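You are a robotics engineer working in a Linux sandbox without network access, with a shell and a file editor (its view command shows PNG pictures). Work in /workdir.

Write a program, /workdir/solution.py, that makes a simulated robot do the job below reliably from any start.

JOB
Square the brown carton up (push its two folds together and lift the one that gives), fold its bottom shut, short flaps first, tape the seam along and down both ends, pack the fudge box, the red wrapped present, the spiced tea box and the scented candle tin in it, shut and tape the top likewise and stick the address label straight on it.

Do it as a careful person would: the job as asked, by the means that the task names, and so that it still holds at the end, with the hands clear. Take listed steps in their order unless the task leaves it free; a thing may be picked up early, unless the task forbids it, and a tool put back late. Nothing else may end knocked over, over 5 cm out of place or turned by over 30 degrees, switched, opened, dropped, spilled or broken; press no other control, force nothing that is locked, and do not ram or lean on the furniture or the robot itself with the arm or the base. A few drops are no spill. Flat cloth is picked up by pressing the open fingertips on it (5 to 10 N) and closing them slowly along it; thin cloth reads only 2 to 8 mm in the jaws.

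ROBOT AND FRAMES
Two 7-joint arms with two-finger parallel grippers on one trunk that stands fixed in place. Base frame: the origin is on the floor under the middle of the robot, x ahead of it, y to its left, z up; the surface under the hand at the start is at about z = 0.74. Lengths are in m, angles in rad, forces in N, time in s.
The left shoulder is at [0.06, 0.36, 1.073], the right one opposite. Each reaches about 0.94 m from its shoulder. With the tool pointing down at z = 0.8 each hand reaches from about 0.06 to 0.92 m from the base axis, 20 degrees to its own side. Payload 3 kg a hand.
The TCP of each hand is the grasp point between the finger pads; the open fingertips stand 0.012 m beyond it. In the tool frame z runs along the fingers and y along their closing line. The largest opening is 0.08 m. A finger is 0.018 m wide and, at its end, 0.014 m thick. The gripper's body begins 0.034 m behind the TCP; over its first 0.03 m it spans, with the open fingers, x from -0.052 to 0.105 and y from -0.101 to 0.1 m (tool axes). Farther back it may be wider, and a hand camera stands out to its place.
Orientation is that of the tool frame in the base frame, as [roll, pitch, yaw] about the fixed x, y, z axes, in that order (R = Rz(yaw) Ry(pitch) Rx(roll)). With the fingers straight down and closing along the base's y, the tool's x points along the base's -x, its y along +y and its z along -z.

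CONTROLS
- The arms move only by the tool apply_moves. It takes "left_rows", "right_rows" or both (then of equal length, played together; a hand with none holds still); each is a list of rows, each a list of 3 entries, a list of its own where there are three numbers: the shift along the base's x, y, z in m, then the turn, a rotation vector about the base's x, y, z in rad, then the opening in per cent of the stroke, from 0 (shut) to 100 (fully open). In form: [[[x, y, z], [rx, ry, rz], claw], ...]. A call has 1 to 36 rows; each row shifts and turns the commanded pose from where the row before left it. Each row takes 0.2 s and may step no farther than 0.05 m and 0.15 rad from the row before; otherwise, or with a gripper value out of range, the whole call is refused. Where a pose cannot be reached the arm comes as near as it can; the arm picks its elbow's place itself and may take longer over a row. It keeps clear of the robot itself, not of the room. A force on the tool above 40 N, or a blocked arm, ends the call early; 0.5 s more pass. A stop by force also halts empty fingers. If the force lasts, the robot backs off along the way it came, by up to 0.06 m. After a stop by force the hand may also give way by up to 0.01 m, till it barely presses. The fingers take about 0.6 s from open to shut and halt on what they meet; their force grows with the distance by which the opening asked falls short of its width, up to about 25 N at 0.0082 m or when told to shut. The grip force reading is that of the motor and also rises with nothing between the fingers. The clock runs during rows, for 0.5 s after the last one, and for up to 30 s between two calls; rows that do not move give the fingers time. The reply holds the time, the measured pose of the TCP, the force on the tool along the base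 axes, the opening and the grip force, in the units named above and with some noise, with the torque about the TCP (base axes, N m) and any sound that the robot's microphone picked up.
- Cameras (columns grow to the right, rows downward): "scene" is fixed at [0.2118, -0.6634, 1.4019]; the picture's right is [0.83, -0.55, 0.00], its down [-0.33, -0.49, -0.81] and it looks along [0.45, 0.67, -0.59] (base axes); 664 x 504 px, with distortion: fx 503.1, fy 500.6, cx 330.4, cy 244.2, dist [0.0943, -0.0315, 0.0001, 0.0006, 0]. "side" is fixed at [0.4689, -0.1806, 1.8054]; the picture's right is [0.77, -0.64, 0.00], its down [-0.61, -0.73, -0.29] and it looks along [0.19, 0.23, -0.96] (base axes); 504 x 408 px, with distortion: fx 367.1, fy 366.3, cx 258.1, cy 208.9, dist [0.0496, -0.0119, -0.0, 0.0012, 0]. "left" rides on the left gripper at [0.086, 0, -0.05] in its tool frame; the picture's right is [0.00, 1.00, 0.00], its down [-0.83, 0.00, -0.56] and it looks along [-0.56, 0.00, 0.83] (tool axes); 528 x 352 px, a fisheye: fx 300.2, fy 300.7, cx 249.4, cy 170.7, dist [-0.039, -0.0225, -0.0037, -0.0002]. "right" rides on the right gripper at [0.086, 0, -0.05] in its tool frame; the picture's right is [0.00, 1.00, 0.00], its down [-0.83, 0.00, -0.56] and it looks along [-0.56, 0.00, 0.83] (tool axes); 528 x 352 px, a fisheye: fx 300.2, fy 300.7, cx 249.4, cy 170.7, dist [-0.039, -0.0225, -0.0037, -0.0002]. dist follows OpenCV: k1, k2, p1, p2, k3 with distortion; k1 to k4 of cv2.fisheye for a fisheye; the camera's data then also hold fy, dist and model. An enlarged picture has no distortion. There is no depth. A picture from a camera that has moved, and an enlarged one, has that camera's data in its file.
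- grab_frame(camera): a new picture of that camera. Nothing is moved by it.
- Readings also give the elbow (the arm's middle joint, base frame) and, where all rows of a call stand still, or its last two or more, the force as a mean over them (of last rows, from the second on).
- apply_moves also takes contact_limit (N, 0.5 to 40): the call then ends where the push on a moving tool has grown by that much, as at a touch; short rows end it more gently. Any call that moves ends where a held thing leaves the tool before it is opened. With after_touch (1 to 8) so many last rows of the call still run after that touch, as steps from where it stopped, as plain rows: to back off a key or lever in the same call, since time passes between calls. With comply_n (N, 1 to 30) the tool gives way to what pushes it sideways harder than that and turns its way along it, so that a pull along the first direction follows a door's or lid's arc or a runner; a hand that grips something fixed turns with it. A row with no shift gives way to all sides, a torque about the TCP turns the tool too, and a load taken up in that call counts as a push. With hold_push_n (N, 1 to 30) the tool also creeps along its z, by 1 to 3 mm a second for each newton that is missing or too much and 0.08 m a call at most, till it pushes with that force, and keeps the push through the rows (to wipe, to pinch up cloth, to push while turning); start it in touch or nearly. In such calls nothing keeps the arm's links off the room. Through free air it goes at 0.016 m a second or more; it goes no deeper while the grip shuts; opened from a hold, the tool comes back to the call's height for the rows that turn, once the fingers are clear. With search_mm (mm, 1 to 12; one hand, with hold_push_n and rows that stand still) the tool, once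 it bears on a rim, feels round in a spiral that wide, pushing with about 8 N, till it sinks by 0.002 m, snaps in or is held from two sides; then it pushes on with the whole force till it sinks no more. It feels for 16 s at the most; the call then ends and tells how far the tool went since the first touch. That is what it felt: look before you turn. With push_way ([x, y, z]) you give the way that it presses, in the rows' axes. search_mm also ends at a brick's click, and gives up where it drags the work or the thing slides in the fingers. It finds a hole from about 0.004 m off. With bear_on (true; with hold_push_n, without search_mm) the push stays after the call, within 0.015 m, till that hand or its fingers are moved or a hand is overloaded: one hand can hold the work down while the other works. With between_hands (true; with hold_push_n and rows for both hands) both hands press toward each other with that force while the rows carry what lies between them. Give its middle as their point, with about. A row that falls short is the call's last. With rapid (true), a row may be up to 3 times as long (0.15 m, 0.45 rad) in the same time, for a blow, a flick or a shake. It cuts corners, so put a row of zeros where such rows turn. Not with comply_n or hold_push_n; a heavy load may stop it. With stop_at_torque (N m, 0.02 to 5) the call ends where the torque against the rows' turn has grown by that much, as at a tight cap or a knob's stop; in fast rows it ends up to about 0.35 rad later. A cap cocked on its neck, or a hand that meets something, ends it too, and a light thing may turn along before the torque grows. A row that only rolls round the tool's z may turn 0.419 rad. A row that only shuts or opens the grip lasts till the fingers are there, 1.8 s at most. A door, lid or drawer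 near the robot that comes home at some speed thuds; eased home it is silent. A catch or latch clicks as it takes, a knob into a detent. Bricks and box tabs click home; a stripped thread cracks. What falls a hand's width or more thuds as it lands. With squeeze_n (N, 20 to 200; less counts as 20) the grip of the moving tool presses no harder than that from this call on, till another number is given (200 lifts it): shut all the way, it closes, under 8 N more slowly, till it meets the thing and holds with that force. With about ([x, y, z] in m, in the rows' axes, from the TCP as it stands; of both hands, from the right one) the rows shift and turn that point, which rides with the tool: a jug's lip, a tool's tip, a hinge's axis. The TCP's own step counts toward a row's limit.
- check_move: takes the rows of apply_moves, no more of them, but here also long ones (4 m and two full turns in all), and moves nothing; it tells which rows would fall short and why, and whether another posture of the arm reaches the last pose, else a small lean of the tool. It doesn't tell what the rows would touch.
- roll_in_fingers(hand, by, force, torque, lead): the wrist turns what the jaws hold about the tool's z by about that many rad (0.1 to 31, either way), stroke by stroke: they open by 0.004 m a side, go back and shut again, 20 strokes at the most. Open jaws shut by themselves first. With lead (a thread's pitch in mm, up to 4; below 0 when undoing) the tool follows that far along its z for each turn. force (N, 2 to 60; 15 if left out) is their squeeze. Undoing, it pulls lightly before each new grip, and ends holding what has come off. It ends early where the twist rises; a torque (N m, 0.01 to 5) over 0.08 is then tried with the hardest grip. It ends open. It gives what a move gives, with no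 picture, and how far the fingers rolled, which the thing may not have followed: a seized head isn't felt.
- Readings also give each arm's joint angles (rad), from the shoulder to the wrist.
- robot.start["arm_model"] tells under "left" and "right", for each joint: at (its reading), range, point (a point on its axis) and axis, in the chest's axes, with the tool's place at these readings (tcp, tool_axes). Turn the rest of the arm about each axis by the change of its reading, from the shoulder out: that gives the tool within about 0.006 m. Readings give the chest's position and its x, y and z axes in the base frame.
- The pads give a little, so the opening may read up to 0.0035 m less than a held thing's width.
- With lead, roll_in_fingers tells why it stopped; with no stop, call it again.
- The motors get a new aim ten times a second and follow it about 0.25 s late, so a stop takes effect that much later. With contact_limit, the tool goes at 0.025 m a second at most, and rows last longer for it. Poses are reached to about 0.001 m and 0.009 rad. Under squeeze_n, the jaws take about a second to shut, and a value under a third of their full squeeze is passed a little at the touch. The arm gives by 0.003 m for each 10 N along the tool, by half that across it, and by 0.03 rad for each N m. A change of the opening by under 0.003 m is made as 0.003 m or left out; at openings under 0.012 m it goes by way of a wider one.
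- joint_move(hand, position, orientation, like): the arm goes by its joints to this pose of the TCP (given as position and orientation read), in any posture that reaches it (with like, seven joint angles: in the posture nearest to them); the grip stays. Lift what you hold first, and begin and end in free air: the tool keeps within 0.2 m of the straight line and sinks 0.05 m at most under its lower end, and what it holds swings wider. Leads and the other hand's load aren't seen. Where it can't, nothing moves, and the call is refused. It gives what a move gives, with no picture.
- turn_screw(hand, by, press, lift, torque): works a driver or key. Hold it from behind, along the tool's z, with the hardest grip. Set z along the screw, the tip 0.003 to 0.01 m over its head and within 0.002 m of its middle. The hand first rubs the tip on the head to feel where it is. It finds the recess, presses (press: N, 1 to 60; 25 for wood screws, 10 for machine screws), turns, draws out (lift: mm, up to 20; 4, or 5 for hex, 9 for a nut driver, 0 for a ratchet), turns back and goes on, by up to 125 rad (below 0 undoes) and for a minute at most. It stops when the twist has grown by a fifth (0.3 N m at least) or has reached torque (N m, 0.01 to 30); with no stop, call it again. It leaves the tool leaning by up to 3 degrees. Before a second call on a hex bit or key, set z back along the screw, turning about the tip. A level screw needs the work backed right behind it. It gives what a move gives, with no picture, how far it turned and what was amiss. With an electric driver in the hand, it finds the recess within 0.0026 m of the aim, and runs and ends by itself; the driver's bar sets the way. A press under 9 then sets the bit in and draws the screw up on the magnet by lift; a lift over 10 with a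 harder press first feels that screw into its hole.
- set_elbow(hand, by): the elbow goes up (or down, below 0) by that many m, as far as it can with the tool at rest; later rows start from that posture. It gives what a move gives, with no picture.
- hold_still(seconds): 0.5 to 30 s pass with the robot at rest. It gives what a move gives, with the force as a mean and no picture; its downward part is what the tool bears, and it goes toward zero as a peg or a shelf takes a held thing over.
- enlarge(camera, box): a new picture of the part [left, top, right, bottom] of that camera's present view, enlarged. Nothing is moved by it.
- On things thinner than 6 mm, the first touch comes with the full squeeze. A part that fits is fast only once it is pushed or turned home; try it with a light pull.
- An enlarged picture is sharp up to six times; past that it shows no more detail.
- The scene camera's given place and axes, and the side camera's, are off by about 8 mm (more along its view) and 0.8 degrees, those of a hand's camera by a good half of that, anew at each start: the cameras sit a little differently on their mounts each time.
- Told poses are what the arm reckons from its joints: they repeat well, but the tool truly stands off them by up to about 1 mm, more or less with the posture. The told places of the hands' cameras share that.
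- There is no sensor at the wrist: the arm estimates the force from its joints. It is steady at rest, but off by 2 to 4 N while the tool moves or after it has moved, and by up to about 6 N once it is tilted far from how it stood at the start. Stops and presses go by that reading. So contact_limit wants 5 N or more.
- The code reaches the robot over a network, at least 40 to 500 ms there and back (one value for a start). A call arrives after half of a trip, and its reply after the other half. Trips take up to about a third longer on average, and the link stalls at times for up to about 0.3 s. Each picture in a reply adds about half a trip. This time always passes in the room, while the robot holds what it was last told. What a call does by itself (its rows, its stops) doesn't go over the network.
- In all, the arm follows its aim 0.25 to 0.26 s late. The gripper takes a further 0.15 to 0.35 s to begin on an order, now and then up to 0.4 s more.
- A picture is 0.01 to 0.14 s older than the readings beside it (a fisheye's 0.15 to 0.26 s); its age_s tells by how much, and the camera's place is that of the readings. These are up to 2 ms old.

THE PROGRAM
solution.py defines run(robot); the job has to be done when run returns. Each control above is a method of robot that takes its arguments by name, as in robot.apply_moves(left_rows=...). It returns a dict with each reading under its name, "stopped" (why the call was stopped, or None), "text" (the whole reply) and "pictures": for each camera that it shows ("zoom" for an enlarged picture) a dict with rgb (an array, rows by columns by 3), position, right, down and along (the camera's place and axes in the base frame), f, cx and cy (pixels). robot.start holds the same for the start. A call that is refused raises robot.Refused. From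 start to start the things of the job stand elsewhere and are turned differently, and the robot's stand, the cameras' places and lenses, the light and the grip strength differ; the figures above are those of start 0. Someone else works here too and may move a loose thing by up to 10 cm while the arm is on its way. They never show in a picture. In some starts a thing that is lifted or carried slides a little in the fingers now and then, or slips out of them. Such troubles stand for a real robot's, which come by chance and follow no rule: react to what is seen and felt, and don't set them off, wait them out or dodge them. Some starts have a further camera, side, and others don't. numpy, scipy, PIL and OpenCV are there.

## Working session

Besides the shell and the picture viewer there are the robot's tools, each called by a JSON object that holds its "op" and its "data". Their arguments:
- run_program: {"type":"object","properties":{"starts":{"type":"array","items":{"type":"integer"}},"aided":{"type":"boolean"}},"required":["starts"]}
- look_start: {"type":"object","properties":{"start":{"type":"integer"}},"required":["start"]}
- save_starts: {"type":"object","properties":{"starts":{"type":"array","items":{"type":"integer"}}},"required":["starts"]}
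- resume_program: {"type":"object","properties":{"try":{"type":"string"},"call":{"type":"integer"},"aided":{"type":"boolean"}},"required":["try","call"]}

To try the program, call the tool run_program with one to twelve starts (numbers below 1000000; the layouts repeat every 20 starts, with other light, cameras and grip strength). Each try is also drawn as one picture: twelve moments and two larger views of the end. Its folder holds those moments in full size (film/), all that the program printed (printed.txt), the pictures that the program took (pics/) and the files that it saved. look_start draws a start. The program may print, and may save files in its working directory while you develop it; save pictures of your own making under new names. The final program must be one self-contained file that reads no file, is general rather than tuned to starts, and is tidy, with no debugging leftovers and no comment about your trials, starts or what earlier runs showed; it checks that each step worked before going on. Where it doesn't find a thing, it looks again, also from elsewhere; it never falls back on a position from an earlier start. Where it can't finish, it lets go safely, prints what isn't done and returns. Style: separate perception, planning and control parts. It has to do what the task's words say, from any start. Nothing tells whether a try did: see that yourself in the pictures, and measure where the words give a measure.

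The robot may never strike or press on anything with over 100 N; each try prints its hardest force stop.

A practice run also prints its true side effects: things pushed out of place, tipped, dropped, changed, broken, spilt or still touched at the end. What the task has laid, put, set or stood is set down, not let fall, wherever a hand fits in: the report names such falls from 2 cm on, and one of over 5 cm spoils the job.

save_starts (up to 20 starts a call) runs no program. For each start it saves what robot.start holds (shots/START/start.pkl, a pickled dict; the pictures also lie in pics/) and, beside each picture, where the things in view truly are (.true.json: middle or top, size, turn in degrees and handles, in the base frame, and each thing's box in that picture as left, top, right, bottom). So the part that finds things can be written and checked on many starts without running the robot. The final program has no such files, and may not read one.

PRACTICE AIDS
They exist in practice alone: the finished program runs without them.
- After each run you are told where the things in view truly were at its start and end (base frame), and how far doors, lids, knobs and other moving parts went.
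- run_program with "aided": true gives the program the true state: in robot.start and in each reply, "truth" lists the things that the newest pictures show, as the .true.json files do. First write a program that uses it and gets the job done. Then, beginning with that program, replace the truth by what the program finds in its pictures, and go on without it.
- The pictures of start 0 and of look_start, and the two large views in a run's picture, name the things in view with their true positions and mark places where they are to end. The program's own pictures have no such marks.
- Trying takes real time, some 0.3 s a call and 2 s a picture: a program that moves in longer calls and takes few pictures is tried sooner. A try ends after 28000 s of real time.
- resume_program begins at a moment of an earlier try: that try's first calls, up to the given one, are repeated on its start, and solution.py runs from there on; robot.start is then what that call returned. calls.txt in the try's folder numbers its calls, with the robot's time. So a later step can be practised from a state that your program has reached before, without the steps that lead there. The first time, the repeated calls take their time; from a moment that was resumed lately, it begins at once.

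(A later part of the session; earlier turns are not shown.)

```bash
cd /workdir && cat src/50_job.py
```

```text
# ============================================================================= job

GENTLE, LOOSE, FIRM = 20, 25, 200    # squeeze of the jaws in N
TRIES = 3


def is_off(place, goal, distance, turn):
    return np.linalg.norm((place.p - goal.p)[:2]) > distance or abs(wrap(place.yaw - goal.yaw)) > turn


class Job:
    def __init__(self, robot):
        self.arms = Arms(robot)
        self.eyes = Eyes(self.arms)
        self.places = {}        # where each thing was last seen
        self.carton = None
        self.carton_goal = BOTTOM_PLACE
        self.gun_home = None

    def repeat(self, action, check, hands=HANDS, tries=TRIES):
        """Does `action` till `check`, which names a fault or gives None, finds nothing amiss."""
        for _ in range(tries):
            try:
                action()
            except Trouble as trouble:
                print('Trouble: %s' % trouble)
                self.withdraw(*hands)
            try:
                fault = check()
            except Trouble as trouble:
                fault = str(trouble)
            if not fault:
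                return
            print('Fault: %s' % fault)
        raise Failure(fault)

    def withdraw(self, *hands):
        """Raises the hands clear of the work."""
        for hand in hands:
            self.arms.adopt_measured(hand)
            self.arms.move(**{hand: Pose(raised(hand, self.arms.aim[hand], 1.03))}, step=0.02, may_stop=True, may_miss=True)

    # --------------------------------------------------------------------- looking

    def look(self, **poses):
        self.arms.travel(**poses, wait=1, may_miss=True)
        return [self.eyes.view(hand) for hand in poses]

    def survey(self):
        views = self.eyes.calibrate([view for poses in table_looks() for view in self.look(**poses)])
        for thing in (FLAT, GUN, LABEL, *ITEMS):
            self.places[thing] = self.eyes.find(views[-2:] + views[6:8] + views[2:4], [thing])
        self.gun_home = self.places[GUN] or self.find(GUN)

    def find(self, thing, hands=HANDS):
        """Looks where the thing was last seen, from several sides if need be, and then all over the table."""
        near, place = self.places.get(thing), None
        for poses in thing_looks(thing, near) if near else ():
            place = place or self.eyes.find(self.look(**poses), [near.lie], near)
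        self.places[thing] = place or self.search(thing, hands)
        return self.places[thing]

    def search(self, thing, hands):
        """Finds a thing that may be anywhere and lie on any of its sides."""
        for looks in (table_looks()[1::2], table_looks()[::2]):
            views = [view for poses in looks for view in self.look(**{hand: poses[hand] for hand in hands})]
            near = self.eyes.find(views, lies_of(thing), least=0.5)
            if near:
                views = [view for poses in thing_looks(thing, near) for view in self.look(**poses)]
                place = self.eyes.find(views, lies_of(thing), near, reach=0.04, least=0.62)
                if place:
                    return place
        raise Trouble('the %s was not found' % getattr(thing, 'name', thing))

    def hover_over(self, thing, hand, hover, height):
        """Brings the hand to the thing and gives its place as seen from there, in case it was moved."""
        for _ in range(TRIES):
            place = self.find(thing, [hand])
            self.arms.travel(**{hand: hover(place)}, height=height, wait=1)
            place = self.eyes.find([self.eyes.view(hand)], [place.lie], place, reach=0.008, swing=6, least=0.55)
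            if place:
                self.places[thing] = None
                return place
        raise Trouble('the %s does not stay in place' % getattr(thing, 'name', thing))

    def find_carton(self):
        for poses in carton_looks(self.carton.p):
            views = self.look(**poses)
            self.arms.unwind(*HANDS)
            carton = self.eyes.carton(views, self.carton)
            if carton:
                self.carton = carton
                return views
        raise Trouble('the standing carton was not found')

    def find_held_carton(self):
        views = []
        for pose in held_looks(self.carton):
            views += self.look(right=pose)
            carton = self.eyes.carton(views, self.carton)
            if carton and carton.is_shut():
                self.carton = carton
                return
        raise Trouble('the long flaps are not down')

    # ------------------------------------------------------------------ setting up

    def drag_flat(self):
        arms, flat = self.arms, self.find(FLAT)
        arms.travel(**drag_poses(flat, 0.02), height=0.9)
        arms.move(**drag_poses(flat, 0.006), step=0.008)
        arms.move(**drag_poses(flat), step=0.002, wait=1)
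        way = [Place(flat.p + t * (FLAT_PLACE.p - flat.p), flat.yaw + t * (FLAT_PLACE.yaw - flat.yaw))
               for t in np.linspace(0.2, 1, 5)]
        arms.move_both([drag_poses(place) for place in way], step=0.012, turn=0.06)
        self.places[FLAT] = Place(FLAT_PLACE.p, FLAT_PLACE.yaw, FLAT)

    def flat_fault(self):
        if is_off(self.find(FLAT), FLAT_PLACE, 0.018, 4):
            return 'the flat carton is not where it can be opened'

    def open_carton(self):
        """Pushes the folds together, lifts the one that gives, stands the carton up and bends it square."""
        self.repeat(self.drag_flat, self.flat_fault)
        arms, flat = self.arms, self.places[FLAT]
        path, middle = upending(flat)
        self.carton = Carton((*middle[:2], RIM_ON_FLAPS), flat.yaw + 62, 8)
        ready = fold_poses(flat, 0, 0, -0.006, *SQUARING[0][3:])
        arms.travel(**{hand: shifted(pose, 0.02 * Z) for hand, pose in ready.items()}, height=0.9)
        arms.move(**{hand: shifted(pose, 0.004 * Z) for hand, pose in ready.items()}, step=0.008)
        arms.move(**ready, step=0.001)
        try:
            arms.move(**fold_poses(flat, *SQUARING[0]), step=0.006, turn=0.06)
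            if arms.clamping(flat.v) < 10:
                raise Trouble('the fingers missed the folds')
            for stages in (SQUARING[1:3], SQUARING[3:5], SQUARING[5:]):
                arms.move_both([fold_poses(flat, *stage) for stage in stages], step=0.006, turn=0.06)
            if arms.clamping(flat.v) > 15:
                raise Trouble('the fold did not give')
            arms.move_both(path, step=0.01, turn=0.06)
            arms.part(flat.v, -OVERBEND, step=0.005)
            arms.robot.hold_still(seconds=14)
            arms.part(flat.v, OVERBEND, step=0.008)
        finally:
            arms.part(flat.v, 0.018, step=0.008, may_stop=True)
        arms.shift(0.24 * Z)

    def opening_fault(self):
        self.find_carton()

    def carry_carton(self):
        """Takes the carton by a flap to where it is taped."""
        arms, carton = self.arms, self.carton
        goal = Carton((*BOTTOM_PLACE.p[:2], carton.p[2]), BOTTOM_PLACE.yaw - SQUARING_TURN)
        take, put = flap_pinch(carton), flap_pinch(goal)._replace(grip=None)
        arms.travel(left=shifted(take, 0.04 * Z), right=park_pose('right'))
        arms.move(left=take, step=0.015)
        try:
            arms.grip('left', 0, squeeze_n=GENTLE)
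            arms.move(left=[shifted(take._replace(grip=None), 0.02 * Z), shifted(put, 0.02 * Z), put], step=0.015, turn=0.08)
        finally:
            arms.grip('left', 45)
        self.carton = goal

    def carrying_fault(self):
        self.find_carton()
        if is_off(self.carton, Place(BOTTOM_PLACE.p, BOTTOM_PLACE.yaw - SQUARING_TURN), 0.012, 4):
            return 'the carton is not where it can be taped'

    def set_up(self):
        self.repeat(self.open_carton, self.opening_fault)
        self.repeat(self.carry_carton, self.carrying_fault)

    # ----------------------------------------------------------------------- flaps

    def spread_flaps(self, flaps):
        """`flaps` gives each hand one of two opposite flaps, so that their pushes cancel."""
        arms, carton = self.arms, self.carton.squared(0.5)
        push = dict(outside=False, lean=18, splay=6 if 'far' in flaps.values() else 0)
        inside = {hand: flap_touch(carton, flap, 0, gap=0.008, **push) for hand, flap in flaps.items()}
        arms.travel(**{hand: shifted(pose, 0.04 * Z) for hand, pose in inside.items()})
        arms.move(**{hand: [inside[hand]] + flap_sweep(carton, flap, 0, -130, **push)
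                     + flap_sweep(carton, flap, -118, -50, gap=0.003, **push) for hand, flap in flaps.items()})
        self.carton.flaps.update(dict.fromkeys(flaps.values(), SPREAD))

    def flap_fault(self, flaps, angle):
        self.find_carton()
        for flap in flaps:
            if abs(self.carton.flaps[flap] - angle) > 22:
                return 'the %s flap stands at %.0f degrees instead of %.0f' % (flap, self.carton.flaps[flap], angle)

    def spread(self, **flaps):
        self.repeat(lambda: self.spread_flaps(flaps), lambda: self.flap_fault(flaps.values(), SPREAD))

    def fold_short_flaps(self):
        arms, carton = self.arms, self.carton.squared()
        flaps = {'left': 'near', 'right': 'far'}
        start = min(carton.flaps['near'], carton.flaps['far'])
        start -= 12 * (start < -20)
        behind = {hand: short_flap_push(carton, flap, start, gap=0.012) for hand, flap in flaps.items()}
        arms.travel(**{hand: shifted(pose, 0.05 * Z) for hand, pose in behind.items()})
        arms.move(**{hand: [behind[hand]] + [short_flap_push(carton, flap, a) for a in angles_between(start, 70)]
                     + [crease_press(carton, flap, 125)] for hand, flap in flaps.items()}, step=0.015, wait=1)
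        arms.move(**{hand: short_flap_push(carton, flap, 40) for hand, flap in flaps.items()}, step=0.02)
        self.carton.flaps.update(near=CREASED, far=CREASED)

    def fold_long_flaps(self):
        """Ends with the left hand holding both flaps down."""
        arms, carton = self.arms, self.carton.squared()
        left_start, right_start = (min(carton.flaps[flap] - 25, 40) for flap in ('left', 'right'))
        push = dict(outside=True, lean=35, along=0.075, grip=0)
        behind = flap_touch(carton, 'right', right_start, gap=0.015, **push)
        if carton.flaps['right'] < 20:
            hold = short_flap_hold(carton)
            arms.travel(left=shifted(hold, 0.09 * Z), right=shifted(behind, 0.08 * Z))
            arms.move(left=hold, right=behind, step=0.012)
            arms.move(right=flap_sweep(carton, 'right', right_start, 50, **push))
            arms.move(left=shifted(hold, 0.10 * Z + 0.015 * carton.v), step=0.02)
        else:
            arms.travel(left=park_pose('left'), right=behind)
        behind = left_flap_push(carton, left_start, gap=0.015)
        arms.travel(left=shifted(behind, 0.10 * Z), height=0.9)
        arms.move(left=behind, right=flap_sweep(carton, 'right', 60, 82, **push), step=0.02)
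        arms.move(right=flap_touch(carton, 'right', SHUT, **push), step=0.003)
        arms.bear_down('right', 18)
        arms.move(left=[left_flap_push(carton, a) for a in angles_between(left_start, 88)] + [seam_hold(carton, 0.026, 0, 0)])
        arms.grip('left', 40)
        arms.move(left=[seam_hold(carton, 0.016, 0, 60), seam_hold(carton, 0.006, 0, 90)], step=0.005, wait=1)
        arms.move(left=seam_hold(carton, 0.006, -0.003, 90), step=0.005)
        arms.shift(0.06 * Z - 0.03 * carton.v, ['right'])
        arms.bear_down('left', 16)
        self.carton = Carton(carton.p, carton.yaw, 0, dict.fromkeys(FLAPS, SHUT))

    # ------------------------------------------------------------------------ tape

    def drag_gun(self, gun):
        arms, path = self.arms, gun_drag(gun, self.gun_home)
        arms.travel(right=shifted(path[0], 0.03 * Z), height=self.carton.p[2] + 0.1)
        arms.move(right=path[0], step=0.008)
        arms.bear_down('right', 14)
        sunk = arms.aim['right'].p - path[0].p
        arms.move(right=[shifted(pose, sunk) for pose in path[1:]], step=0.012, turn=0.08, hold_push_n=14, push_way=[0, 0, -1])
        self.withdraw('right')

    def flip_gun(self, gun):
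        arms = self.arms
        raising, turning, laying = gun_flip(gun, self.gun_home)
        arms.travel(right=shifted(raising[0], 0.04 * Z)._replace(grip=60), height=0.9)
        arms.move(right=raising[0], step=0.01)
        arms.grip('right', 0, squeeze_n=LOOSE)
        try:
            arms.move(right=raising[1:], step=0.015)
            arms.move(right=turning, step=0.02)
            arms.move(right=laying, step=0.01)
        finally:
            arms.grip('right', 60)

    def holds_gun(self):
        return self.arms.holds('right', HANDLE_WIDTH)

    def lay_gun_down(self):
        arms, grasp = self.arms, gun_grasp(self.gun_home)._replace(grip=None)
        beside = self.carton.local(arms.aim['right'].p)[1] < -0.13
        arms.travel(right=shifted(grasp, 0.025 * Z), height=0.88 if beside else self.carton.p[2] + 0.22)
        arms.move(right=shifted(grasp, 0.001 * Z), step=0.005)
        arms.grip('right', 60)
        self.places[GUN] = self.gun_home

    def bring_gun_home(self):
        """One step towards the gun lying in its place with the roll up."""
        if self.holds_gun():
            return self.lay_gun_down()
        gun, home = self.places[GUN] or self.find(GUN), self.gun_home
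        self.places[GUN] = None
        if gun.lie == GUN or is_off(gun, home, 0.035, 18):
            self.drag_gun(gun)
            self.places[GUN] = Place(home.p, home.yaw, gun.lie)
        else:
            self.flip_gun(gun)
            self.places[GUN] = home

    def gun_fault(self):
        gun = None if self.holds_gun() else self.find(GUN)
        if not gun or gun.lie != GUN or is_off(gun, self.gun_home, 0.035, 18):
            return 'the tape gun does not lie in its place'

    def tidy_gun(self):
        if self.holds_gun() or self.gun_fault():
            self.repeat(self.bring_gun_home, self.gun_fault, ['right'], tries=7)

    def fetch_gun(self):
        arms = self.arms
        gun = self.hover_over(GUN, 'right', lambda place: shifted(gun_grasp(place), 0.08 * Z), 0.9)
        arms.move(right=[shifted(gun_grasp(gun), 0.04 * Z), gun_grasp(gun)], step=0.01)
        arms.grip('right', 0, squeeze_n=FIRM)
        if not self.holds_gun():
            arms.grip('right', 60)
            raise Trouble('the tape gun was missed')
        arms.shift(0.11 * Z, ['right'], step=0.02)
        arms.travel(right=gun_upright(self.carton), height=0)

    def hold_top(self, along, across, lean, force):
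        arms = self.arms
        arms.move(left=[shifted(arms.aim['left'], 0.025 * Z), top_hold(self.carton, along, across, lean, 0.03)])
        arms.true_up('left')
        arms.move(left=top_hold(self.carton, along, across, lean, 0.004), step=0.012)
        arms.bear_down('left', force, rows=10)

    def draw_tape(self):
        """Up the far end, along the seam and down the near end, where the tape is cut."""
        arms, carton = self.arms, self.carton
        arms.move(right=gun_pose(carton, 0.158, -0.03, 86), step=0.025)
        arms.move(right=gun_pose(carton, *TAPE_READY), step=0.01)
        arms.true_up('right')
        arms.move(right=gun_path(carton, TAPE_START, 0.003), wait=2)
        for wind in (12, 16, 20):
            if 'rip' not in arms.heard:
                arms.move(right=gun_pose(carton, *TAPE_START[-1][:3], wind), turn=0.03, wait=2)
        arms.move(right=gun_path(carton, TAPE_UP, 0.005), wait=2)
        self.hold_top(0, 0.058, 40, 16)
        arms.move(right=gun_path(carton, TAPE_ALONG, 0.008), wait=2)
        self.hold_top(0.065, 0.005, 26, 20)
        for marks, step in zip(tape_finish(arms.squeeze('right')), (0.004, 0.004, 0.005, 0.008)):
            arms.move(right=gun_path(carton, marks, step), wait=2)
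        arms.lift_elbow('right')
        arms.move(left=shifted(arms.aim['left'], 0.04 * Z), right=gun_aside(carton), step=0.025)

    def tape_shut(self):
        self.tidy_gun()
        if min(self.carton.flaps.values()) > 0 and is_off(self.carton, self.carton_goal, 0.008, 2.5):
            self.slide_carton()
        self.fold_long_flaps()
        self.find_held_carton()
        if is_off(self.carton, self.carton_goal, 0.028, 5):
            raise Trouble('the carton has slid out of reach')
        try:
            self.fetch_gun()
            self.draw_tape()
        finally:
            if self.holds_gun():
                self.lay_gun_down()

    def tape_fault(self):
        views = self.look(**tape_looks(self.carton)) + self.find_carton()
        if not self.carton.is_shut():
            return 'the flaps did not stay shut'
        bare = self.eyes.bare_parts(views, self.carton)
        if bare:
            return 'there is no tape on the ' + ' and the '.join(bare)

    def shut_and_tape(self):
        self.repeat(self.fold_short_flaps, lambda: self.flap_fault(('near', 'far'), CREASED))
        self.repeat(self.tape_shut, self.tape_fault, tries=5)

    def close_bottom(self):
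        self.spread(left='left', right='right')
        self.shut_and_tape()

    # ----------------------------------------------------------- moving the carton

    def clamp_carton(self):
        """Takes the carton between the hands and gives the height at which they hold it."""
        arms, carton = self.arms, self.carton
        height = max(carton.p[2] - 0.09, TABLE + 0.075)
        arms.travel(**clamp_poses(carton, height + 0.13, gap=0.04))
        arms.move(**clamp_poses(carton, height, gap=0.015))
        arms.move(**clamp_poses(carton, height), step=0.005, wait=2)
        if arms.clamping(carton.v) < 5:
            arms.part(carton.v, 0.03, step=0.008)
            raise Trouble('the hands missed the carton')
        return height

    def release_carton(self, height, pitch=12, roll=0):
        arms, carton = self.arms, self.carton
        arms.move(**clamp_poses(carton, height, pitch, roll), step=0.004)
        arms.move(**clamp_poses(carton, height, pitch, roll, 0.015), step=0.008)
        arms.move(**clamp_poses(carton, height + 0.15, pitch, roll, 0.04))

    def slide_carton(self):
        height, old = self.clamp_carton(), self.carton
        self.carton = Carton((*self.carton_goal.p[:2], old.p[2]), self.carton_goal.yaw, old.shear, old.flaps)
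        self.arms.move_both([clamp_poses(carton, height + 0.006) for carton in (old, self.carton)], step=0.008, turn=0.05)
        self.release_carton(height)
        self.find_carton()

    def roll_carton(self):
        arms, air = self.arms, 0.94
        height = self.clamp_carton()
        landing = TABLE + self.carton.p[2] - height + 0.0055
        arms.move_both([clamp_poses(self.carton, height + 0.02), clamp_poses(self.carton, air, 0)], step=0.02, turn=0.08)
        self.carton = Carton((*TOP_PLACE.p[:2], RIM_ON_BOTTOM), TOP_PLACE.yaw)
        arms.move_both([clamp_poses(self.carton, air, 0, roll) for roll in (0, 60, 120, 180)])
        arms.move(**clamp_poses(self.carton, landing + 0.02, 14, 180), step=0.02, turn=0.08)
        self.release_carton(landing, 14, 180)

    def rolling_fault(self):
        self.find_carton()
        if self.carton.is_shut():
            return 'the carton has not been turned over'

    def turn_over(self):
        self.tidy_gun()
        self.repeat(self.roll_carton, self.rolling_fault)
        self.carton_goal = TOP_PLACE

    # --------------------------------------------------------------------- packing

    def open_top(self):
        self.spread(left='left', right='right')
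        self.spread(left='near', right='far')

    def set_down(self, item, release):
        arms = self.arms
        arms.travel(left=shifted(release, 0.13 * Z), height=max(release.p[2] + 0.13, 0.92))
        arms.move(left=shifted(release, 0.07 * Z), step=0.02)
        arms.move(left=release, step=0.005, contact_limit=9, may_stop=True)
        if not arms.holds('left', item.width) or arms.measured('left').p[2] > release.p[2] + 0.045:
            raise Trouble('the %s could not be set down' % item.name)
        arms.grip('left', 100 * (item.width + 0.008) / STROKE)
        arms.shift(0.13 * Z, ['left'], step=0.02)

    def carry_in(self, item):
        arms = self.arms
        arms.travel(right=park_pose('right'))
        place = self.hover_over(item, 'left', lambda place: shifted(item_grasp(place), 0.07 * Z), 0.9)
        item, grasp = place.lie, item_grasp(place)
        arms.move(left=[shifted(grasp, 0.03 * Z), grasp], step=0.012)
        arms.grip('left', 0, squeeze_n=GENTLE)
        if not arms.holds('left', item.width):
            arms.grip('left', grasp.grip)
            raise Trouble('the %s was missed' % item.name)
        try:
            arms.shift(0.04 * Z, ['left'], step=0.015)
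            self.set_down(item, item_release(item, self.carton))
        finally:
            if arms.holds('left', item.width):
                self.set_down(item, grasp._replace(grip=None))

    def packing_fault(self, *items):
        views = self.find_carton()
        for item in items:
            if not self.eyes.is_inside(views, item, self.carton):
                return 'the %s is not in the carton' % item.name

    def pack(self, item):
        self.repeat(lambda: self.carry_in(item), lambda: self.packing_fault(item), ['left'])

    # ----------------------------------------------------------------------- label

    def peel_label(self):
        arms, end = self.arms, -LABEL_SIZE[0] / 2
        label = self.hover_over(LABEL, 'left', lambda place: label_hand(place, end - 0.03, 0.02, 35, 40), 0.95)
        arms.move(left=[label_hand(label, end - 0.02, 0, 35), label_hand(label, end + LABEL_BITE, 0, 35)], step=0.01)
        arms.grip('left', 0, squeeze_n=FIRM)
        arms.move(left=[label_hand(label, end + 0.004, 0.015, 35), label_hand(label, end - 0.02, 0.05, 35)], step=0.006)

    def lay_label(self):
        """The left hand lays the label's free end down, the right one pins it and the left one smooths it."""
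        arms, place = self.arms, label_place(self.carton)
        arms.travel(right=park_pose('right'))
        self.peel_label()
        arms.travel(left=label_hand(place, -0.025, 0.11, 35), height=0.96, wait=1)
        arms.move(left=[label_hand(place, *mark) for mark in
                        ((-0.021, 0.08, 35), (-0.029, 0.06, 35), (-0.042, 0.035, 40), (-0.044, 0.022, 42))], step=0.005)
        arms.travel(right=shifted(label_press(place, 0.04, 0.06, 22, 0), 0.03 * place.u), height=1.0)
        arms.move(right=[label_press(place, 0.04, 0.01, 22, 0), label_press(place, 0.04, -0.0035, 22, 0)], step=0.008)
        arms.grip('left', 12)
        arms.move(left=[label_hand(place, -0.058, 0.020, 42), label_hand(place, -0.07, 0.022, 42)], step=0.003)
        arms.move(left=[label_hand(place, -0.10, 0.05, 42), shifted(label_hand(place, -0.10, 0.08, 42), 0.15 * place.v)])
        arms.shift(0.03 * Z, ['right'])
        arms.travel(left=park_pose('left'), right=park_pose('right'), height=0.95)
        path = []
        for along in np.linspace(0.046, -0.046, 5):
            path += [label_press(place, along, lift, 0, 45) for lift in (0.008, -0.003, -0.003, 0.008)]
        arms.travel(left=path[0], height=0.95)
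        arms.move(left=path, step=0.008)

    def label_fault(self):
        views = self.find_carton()
        goal = label_place(self.carton)
        label = self.eyes.find(views, [LABEL], goal, reach=0.08, swing=45, level=goal.p[2])
        if not label:
            return 'the label is not on the carton'
        if abs(label.yaw - goal.yaw) > 8:
            return 'the label is crooked'

    def stick_label(self):
        self.repeat(self.lay_label, self.label_fault)

    # --------------------------------------------------------------- the whole job

    def let_go(self):
        """Lowers what a hand still holds onto what is under it and takes the hands clear of the work."""
        arms = self.arms
        for hand in HANDS:
            if arms.aim[hand].grip == 0 and arms.opening(hand) > 0.004:
                arms.adopt_measured(hand)
                arms.shift((TABLE + TIP - arms.aim[hand].p[2]) * Z, [hand], step=0.005, contact_limit=9, may_stop=True, may_miss=True)
                arms.grip(hand, 100, may_stop=True)
        self.withdraw(*HANDS)
        arms.travel(**{hand: park_pose(hand)._replace(grip=100) for hand in HANDS}, may_stop=True, may_miss=True)

    def steps(self):
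        return [('look the table over', self.survey), ('square the carton up', self.set_up),
                ('shut and tape the bottom', self.close_bottom), ('turn the carton over', self.turn_over),
                ('open the top', self.open_top),
                *(('pack the ' + item.name, lambda item=item: self.pack(item)) for item in ITEMS),
                ('shut and tape the top', self.shut_and_tape), ('stick the label on', self.stick_label),
                ('put the tape gun back', self.tidy_gun)]
```

```bash
cd /workdir && cat src/40_control.py src/60_run.py src/90_dev.py
```

```text
# ========================================================================= control

MOST_ROWS = 36      # in one call
MOST_MISSES = 8     # poses of one path that the arm may fall short of


class Trouble(Exception):
    """An attempt did not work."""


class Failure(Exception):
    """A step did not work in any of its attempts."""


def swing_and_twist(hand, R):
    """Splits a hand's orientation into its lean and its turn, within the wrist's range."""
    axis = np.cross(-Z, R[:, 2])
    lean = np.arctan2(np.linalg.norm(axis), -R[2, 2])
    swing = axis * lean / max(np.linalg.norm(axis), 1e-9)
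    x = Rotation.from_rotvec(-swing).apply(R[:, 0])
    return swing, wrap(np.degrees(np.arctan2(-x[1], -x[0])), about=-70 * SIDE[hand])


def in_steps(starts, paths, step, turn):
    """The hands' paths as whole poses that are reached together and lie at most `step` and `turn` apart."""
    ways = {hand: [starts[hand]] for hand in paths}
    for i in range(max(map(len, paths.values()))):
        legs = {}
        for hand, path in paths.items():
            at = ways[hand][-1]
            goal = Pose(*(old if new is None else new for old, new in zip(at, path[min(i, len(path) - 1)])))
            legs[hand] = at, goal.p - at.p, rotvec(goal.R @ at.R.T), goal.grip
        n = max(1, *(int(np.ceil(max(np.linalg.norm(shift) / step, np.linalg.norm(spin) / turn) - 1e-6))
                     for _, shift, spin, _ in legs.values()))
        for hand, (at, shift, spin, grip) in legs.items():
            ways[hand] += [Pose(at.p + t * shift, Rotation.from_rotvec(t * spin).as_matrix() @ at.R, grip)
                           for t in np.arange(1, n + 1) / n]
    return {hand: way[1:] for hand, way in ways.items()}


def as_rows(poses):
    return [[np.round(b.p - a.p, 7).tolist(), np.round(rotvec(b.R @ a.R.T), 7).tolist(), float(b.grip)]
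            for a, b in zip(poses, poses[1:])]


def raised(hand, pose, height):
    """The hand's place lifted to `height`, and drawn in towards the shoulder where the arm would be stretched."""
    if pose.p[2] >= height:
        return pose.p
    point = pose.p * [1, 1, 0] + height * Z
    wrist = point - HAND_LENGTH * pose.R[:, 2] - SHOULDER[hand]
    out, room = wrist * [1, 1, 0], np.sqrt(ARM_REACH ** 2 - wrist[2] ** 2)
    return point - max(0, 1 - room / np.linalg.norm(out)) * out


class Arms:
    """Plays paths of absolute hand poses and keeps the newest readings."""

    def __init__(self, robot):
        self.robot = robot
        self.reading = dict(robot.start)
        self.aim = {hand: self.measured(hand)._replace(grip=min(100, 100 * self.opening(hand) / STROKE))
                    for hand in HANDS}
        self.heard = ''

    def measured(self, hand):
        R = Rotation.from_euler('xyz', self.reading[hand + '_orientation']).as_matrix()
        return Pose(np.array(self.reading[hand + '_position'], float), R)

    def opening(self, hand):
        return self.reading[hand + '_opening']

    def squeeze(self, hand):
        return self.reading[hand + '_grip_force']

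    def force(self, hand):
        return np.array(self.reading[hand + '_force'], float)

    def clamping(self, axis):
        return (self.force('left') - self.force('right')) @ axis / 2

    def holds(self, hand, width):
        return abs(self.opening(hand) - width) < 0.006 and self.aim[hand].grip == 0

    def adopt_measured(self, *hands):
        for hand in hands:
            self.aim[hand] = self.measured(hand)._replace(grip=self.aim[hand].grip)

    def play(self, paths, options):
        """One call. Gives how many poses were played, why it was stopped and by how much a pose was missed."""
        reply = self.robot.apply_moves(**{hand + '_rows': as_rows([self.aim[hand]] + path[:MOST_ROWS])
                                          for hand, path in paths.items()}, **options)
        self.reading.update(reply)
        self.heard += ''.join(line for line in reply['text'].splitlines() if 'heard' in line)
        short = re.search(r'out of reach\D*(\d+)', reply['text'])
        done, missed = max(1, int(short.group(1))) if short else MOST_ROWS, None
        self.aim.update({hand: path[:done][-1] for hand, path in paths.items()})
        if reply['stopped'] or short:
            missed = max(np.linalg.norm(self.measured(hand).p - self.aim[hand].p) for hand in paths)
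            self.adopt_measured(*paths)
        return done, reply['stopped'], missed

    def move(self, left=None, right=None, step=0.04, turn=0.13, wait=0, may_stop=False, may_miss=False, **options):
        """Takes a pose or a list of poses for each hand; parts of a pose that are None stay as they are.

        Raises Trouble if the path is stopped (unless `may_stop`) or out of reach (unless `may_miss`)."""
        paths = {hand: ([path] if isinstance(path, Pose) else list(path)) + [Pose()] * wait
                 for hand, path in zip(HANDS, (left, right)) if path is not None}
        self.heard, misses = '', 0
        while any(paths.values()):
            paths = in_steps(self.aim, paths, step, turn)
            done, stopped, missed = self.play(paths, options)
            if stopped and may_stop:
                return
            if stopped:
                raise Trouble(stopped)
            misses += missed is not None
            if may_miss and misses > MOST_MISSES:
                return
            if not may_miss and (misses > MOST_MISSES or (missed or 0) > 0.012):
                raise Trouble('a pose was out of reach')
            paths = {hand: path[done:] for hand, path in paths.items()}

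    def move_both(self, path, **options):
        """Plays a list of {hand: pose}."""
        return self.move(**{hand: [poses[hand] for poses in path] for hand in HANDS}, **options)

    def shift(self, by, hands=HANDS, **options):
        return self.move(**{hand: shifted(self.aim[hand], by) for hand in hands}, **options)

    def part(self, axis, by, **options):
        """Moves each hand outwards along `axis`, which points to the left."""
        return self.move(**{hand: shifted(self.aim[hand], by * SIDE[hand] * axis) for hand in HANDS}, **options)

    def grip(self, hand, opening, **options):
        self.move(**{hand: Pose(grip=opening)}, wait=2, **options)

    def bear_down(self, hand, force, rows=8):
        """Presses down with `force`, which lasts till that hand is moved."""
        self.move(**{hand: Pose()}, wait=rows, hold_push_n=force, bear_on=True, push_way=[0, 0, -1])
        self.adopt_measured(hand)

    def travel(self, left=None, right=None, height=TRAVEL_HEIGHT, wait=0, **options):
        """Through free air: up to `height`, across with the wrist turning its feasible way, and down."""
        goals = {hand: goal for hand, goal in zip(HANDS, (left, right)) if goal is not None}
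        paths = {}
        for hand, goal in goals.items():
            start = self.aim[hand]
            a, b = (raised(hand, pose, height) for pose in (start, goal))
            (swing_a, twist_a), (swing_b, twist_b) = (swing_and_twist(hand, pose.R) for pose in (start, goal))
            paths[hand] = [Pose(a)]
            for t in (0.25, 0.5, 0.75, 1):
                lean = Rotation.from_rotvec(swing_a + t * (swing_b - swing_a)).as_matrix()
                paths[hand].append(Pose(a + t * (b - a), lean @ rot(Z, twist_a + t * (twist_b - twist_a)) @ DOWN,
                                        goal.grip))
            paths[hand] += [Pose(goal.p + min(above, b[2] - goal.p[2]) * Z) for above in (0.036, 0.018) if goal.p[2] < 0.88]
            paths[hand].append(goal)
        self.move(**paths, step=0.048, turn=0.145, wait=wait, **options)
        self.true_up(*goals)

    def true_up(self, *hands):
        """In free air: takes out what presses and stops have left between the aim and the real pose."""
        goals = {}
        for hand in hands:
            aim, real = self.aim[hand], self.measured(hand)
            if np.linalg.norm(aim.p - real.p) > 0.0018 or np.linalg.norm(rotvec(aim.R @ real.R.T)) > 0.016:
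                goals[hand] = aim
                self.adopt_measured(hand)
        if goals:
            self.move(**goals)

    def unwind(self, *hands):
        """In free air: undoes the twist that builds up between an arm's first and third joint."""
        for hand in hands:
            joints = list(self.reading[hand + '_joint angles'])
            if abs(joints[2]) > 0.7:
                joints[:3] = wrap(joints[0] + joints[2], 2 * np.pi), 0.0, 0.0
                try:
                    self.reading.update(self.robot.joint_move(hand=hand, position=self.reading[hand + '_position'],
                                                              orientation=self.reading[hand + '_orientation'], like=joints))
                except self.robot.Refused:
                    pass

    def lift_elbow(self, hand):
        self.reading.update(self.robot.set_elbow(hand=hand, by=0.15))

    def picture(self, hand):
        return self.robot.grab_frame(camera=hand)['pictures'][hand]



def run(robot):
    job = Job(robot)
    steps = job.steps()
    try:
        while steps:
            steps[0][1]()
            steps.pop(0)
        print('The carton is packed, taped and labelled.')
    except (Trouble, Failure, robot.Refused) as problem:
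        print('Stopped: %s.' % problem)
        print('Not done: %s.' % ', '.join(name for name, _ in steps))
    finally:
        job.let_go()
import sys, time, traceback, pickle
_DATA = open('data.pkl', 'wb')
np.set_printoptions(precision=4, suppress=True, linewidth=200)
_LOG = open('log.txt', 'w'); TRUTH = {}; FRESH = {}
def log(*a): print(*a, file=_LOG, flush=True)
def true_flat():
    t = TRUTH['brown carton']; return Place([*(np.array(t['centre']) + 0.075 * heading(t['yaw']))[:2], TABLE], t['yaw'] + 90)
def true_wall():
    w = [(180 - t['now'] if 'back' in n else t['now']) for n, t in FRESH.items() if n.endswith('wall') and 'now' in t]
    return w[0] if w else 90
def true_carton(near):
    t = TRUTH['brown carton']; c = np.array(t['centre']); sg = 1 if c[2] > 0.83 else -1; w = true_wall(); yaw = t['yaw']
    m = c + HALF_SHORT * heading(yaw + sg * w)
    if 'brown carton back wall' in FRESH: m = (c + FRESH['brown carton back wall']['centre']) / 2
    if 'brown carton left wall' in FRESH and 'brown carton right wall' in FRESH:
        d = np.array(FRESH['brown carton right wall']['centre']) - FRESH['brown carton left wall']['centre']; yaw = np.degrees(np.arctan2(d[1], d[0]))
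    return Carton([*m[:2], RIM_ON_FLAPS if sg > 0 else RIM_ON_BOTTOM], wrap(yaw, 180, near.yaw), sg * (w - 90))
def state():
    o = []; c = FRESH.get('brown carton')
    if c: o.append('C%s y%s t%s' % (c['centre'], c['yaw'], c['tilt']))
    o += sorted('%s=%.0f' % (''.join(w[0] for w in n.split()[2:-1]) + ('W' if n.endswith('wall') else ''), t['now']) for n, t in FRESH.items() if n.startswith('brown carton ') and 'now' in t)
    o += ['%s%s y%s t%s' % (n.split()[-1][:3] if 'gun' in n or 'label' in n else n[:5], t['centre'], t['yaw'], t['tilt']) for n, t in FRESH.items() if n in WATCH]
    return ' '.join(o)
WATCH = set(); JOB = []
class Spy:
    def __init__(s, r, n0=0): s.r = r; s.start = r.start; s.Refused = r.Refused; s.n = n0; s.last = {}; s.el = dict(left=0, right=0); s.note(r.start)
    def note(s, reply):
        if reply.get('truth') is not None:
            FRESH.clear(); FRESH.update({t['name']: t for t in reply['truth']}); TRUTH.update(FRESH)
    def __getattr__(s, name):
        def call(**kw):
            if s.n > CALL0 + 750: raise SystemError('too many calls')
            reply = getattr(s.r, name)(**kw); s.n += 1; s.note(reply)
            f = sys._getframe(1); who = []
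            while f:
                if isinstance(f.f_locals.get('self'), Job): who.append('%s:%d' % (f.f_code.co_name, f.f_lineno))
                f = f.f_back
            extra = [l for l in reply['text'].split('\n') if not l.startswith(('time', 'left_', 'right_', 'chest', 'left joints', 'right joints', 'stops so far'))]
            if name == 'apply_moves':
                hs = ' '.join('%s%s o%.1f' % (h[0].upper(), np.round(reply[h + '_force']).astype(int).tolist(), reply[h + '_opening'] * 1000) for h in HANDS) + ' q%.2f g%.0f' % (reply['right_torque'][1], reply['right_grip_force'])
                log(s.n, 't%.0f' % reply['time'], who[0] if who else '', hs, '|', state(), *(['!!', reply['stopped']] if reply['stopped'] else []), *[e[:200] for e in extra])
            elif name == 'joint_move': log(s.n, 't%.0f' % reply['time'], 'joint_move', kw['hand'], s.last[kw['hand'] + '_joint angles'], reply[kw['hand'] + '_joint angles'], *[e[:150] for e in extra])
            elif name == 'set_elbow': log(s.n, 't%.0f' % reply['time'], name, s.last['right_joint angles'], reply['right_joint angles'], *[e[:150] for e in extra])
            elif name != 'grab_frame': log(s.n, name, who[:2], state())
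            s.last.update({k: v for k, v in reply.items() if k not in ('pictures', 'truth', 'arm_model')})
            pickle.dump(dict(s.last, mounts=JOB[0].eyes.mounts if JOB else None, whites=dict(JOB[0].eyes.whites) if JOB else None, n=s.n, call=name, kw={k: v for k, v in kw.items() if 'rows' not in k}, who=who, fresh=dict(FRESH), known=dict(TRUTH) if name == 'grab_frame' else None), _DATA); _DATA.flush()
            s.el = {h: reply.get(h + '_elbow', s.el[h]) for h in HANDS}
            return reply
        return call
def dev_run(robot):
    job = Job(Spy(robot, CALL0)); steps = job.steps(); JOB.append(job)
    try: main(job, steps)
    except Exception as e: log("EXC", repr(e)[:200], [(f.name, f.lineno) for f in traceback.extract_tb(e.__traceback__)][2:]); print(repr(e)[:150])
def play(job, steps, a=0, b=99):
    for i, (name, f) in list(enumerate(steps))[a:b]:
        log('=====', i, name); WATCH.clear()
        WATCH.update([name[9:]] if name.startswith('pack') else ['address label'] if 'label' in name else ['red tape gun']); f()
CALL0 = 0
def main(job, steps): play(job, steps)
run = dev_run
_print = print
def print(*a, **k):
    if 'file' not in k: _print('PRINT', *a, file=_LOG, flush=True); a = [str(x)[:110] for x in a]
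    _print(*a, **k)
_locate, _find, _carton = locate, Eyes.find, Eyes.carton
_LAST = []
def locate(*a, **k):
    s = _locate(*a, **k); _LAST.append('e%.2f c%.2f' % s[1:]); return s
def _f(views, lies, *a, **k):
    thing = lies[0]; _LAST.clear(); p = _find(views, lies, *a, **k); thing = p.lie if p else thing; name = getattr(thing, 'name', thing); err = ''
    key = {FLAT: 'brown carton', GUN: 'red tape gun', UPTURNED_GUN: 'red tape gun'}.get(name, name); t = TRUTH.get(key)
    if p and t:
        T = true_flat() if thing == FLAT else Place(np.array(t['centre']) + getattr(thing, 'height', 0) / 2 * Z, t['yaw'] + 90 * (thing == LABEL))
        err = 'err %s %.1f%s' % (np.round((p.p - T.p) * 1000, 1), wrap(p.yaw - T.yaw, 180) * (thing != CANDLE), '' if key in FRESH else ' stale')
    log('SEE', name, getattr(thing, 'height', ''), len(views), _LAST, p and '%s %.1f' % (p.p, p.yaw), err); return p
def _c(views, near, **k):
    _LAST.clear(); c = _carton(views, near, **k); err = ''
    if c and 'brown carton' in FRESH: T = true_carton(c); err = 'err %s %.1f %.1f' % (np.round((c.p - T.p) * 1000, 1), c.yaw - T.yaw, c.shear - T.shear)
    log('SEE carton', len(views), _LAST, c and '%s y%.1f s%.1f %s' % (c.p, c.yaw, c.shear, [round(c.flaps[f]) for f in FLAPS]), err); return c
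Eyes.find, Eyes.carton = staticmethod(_f), staticmethod(_c)
```

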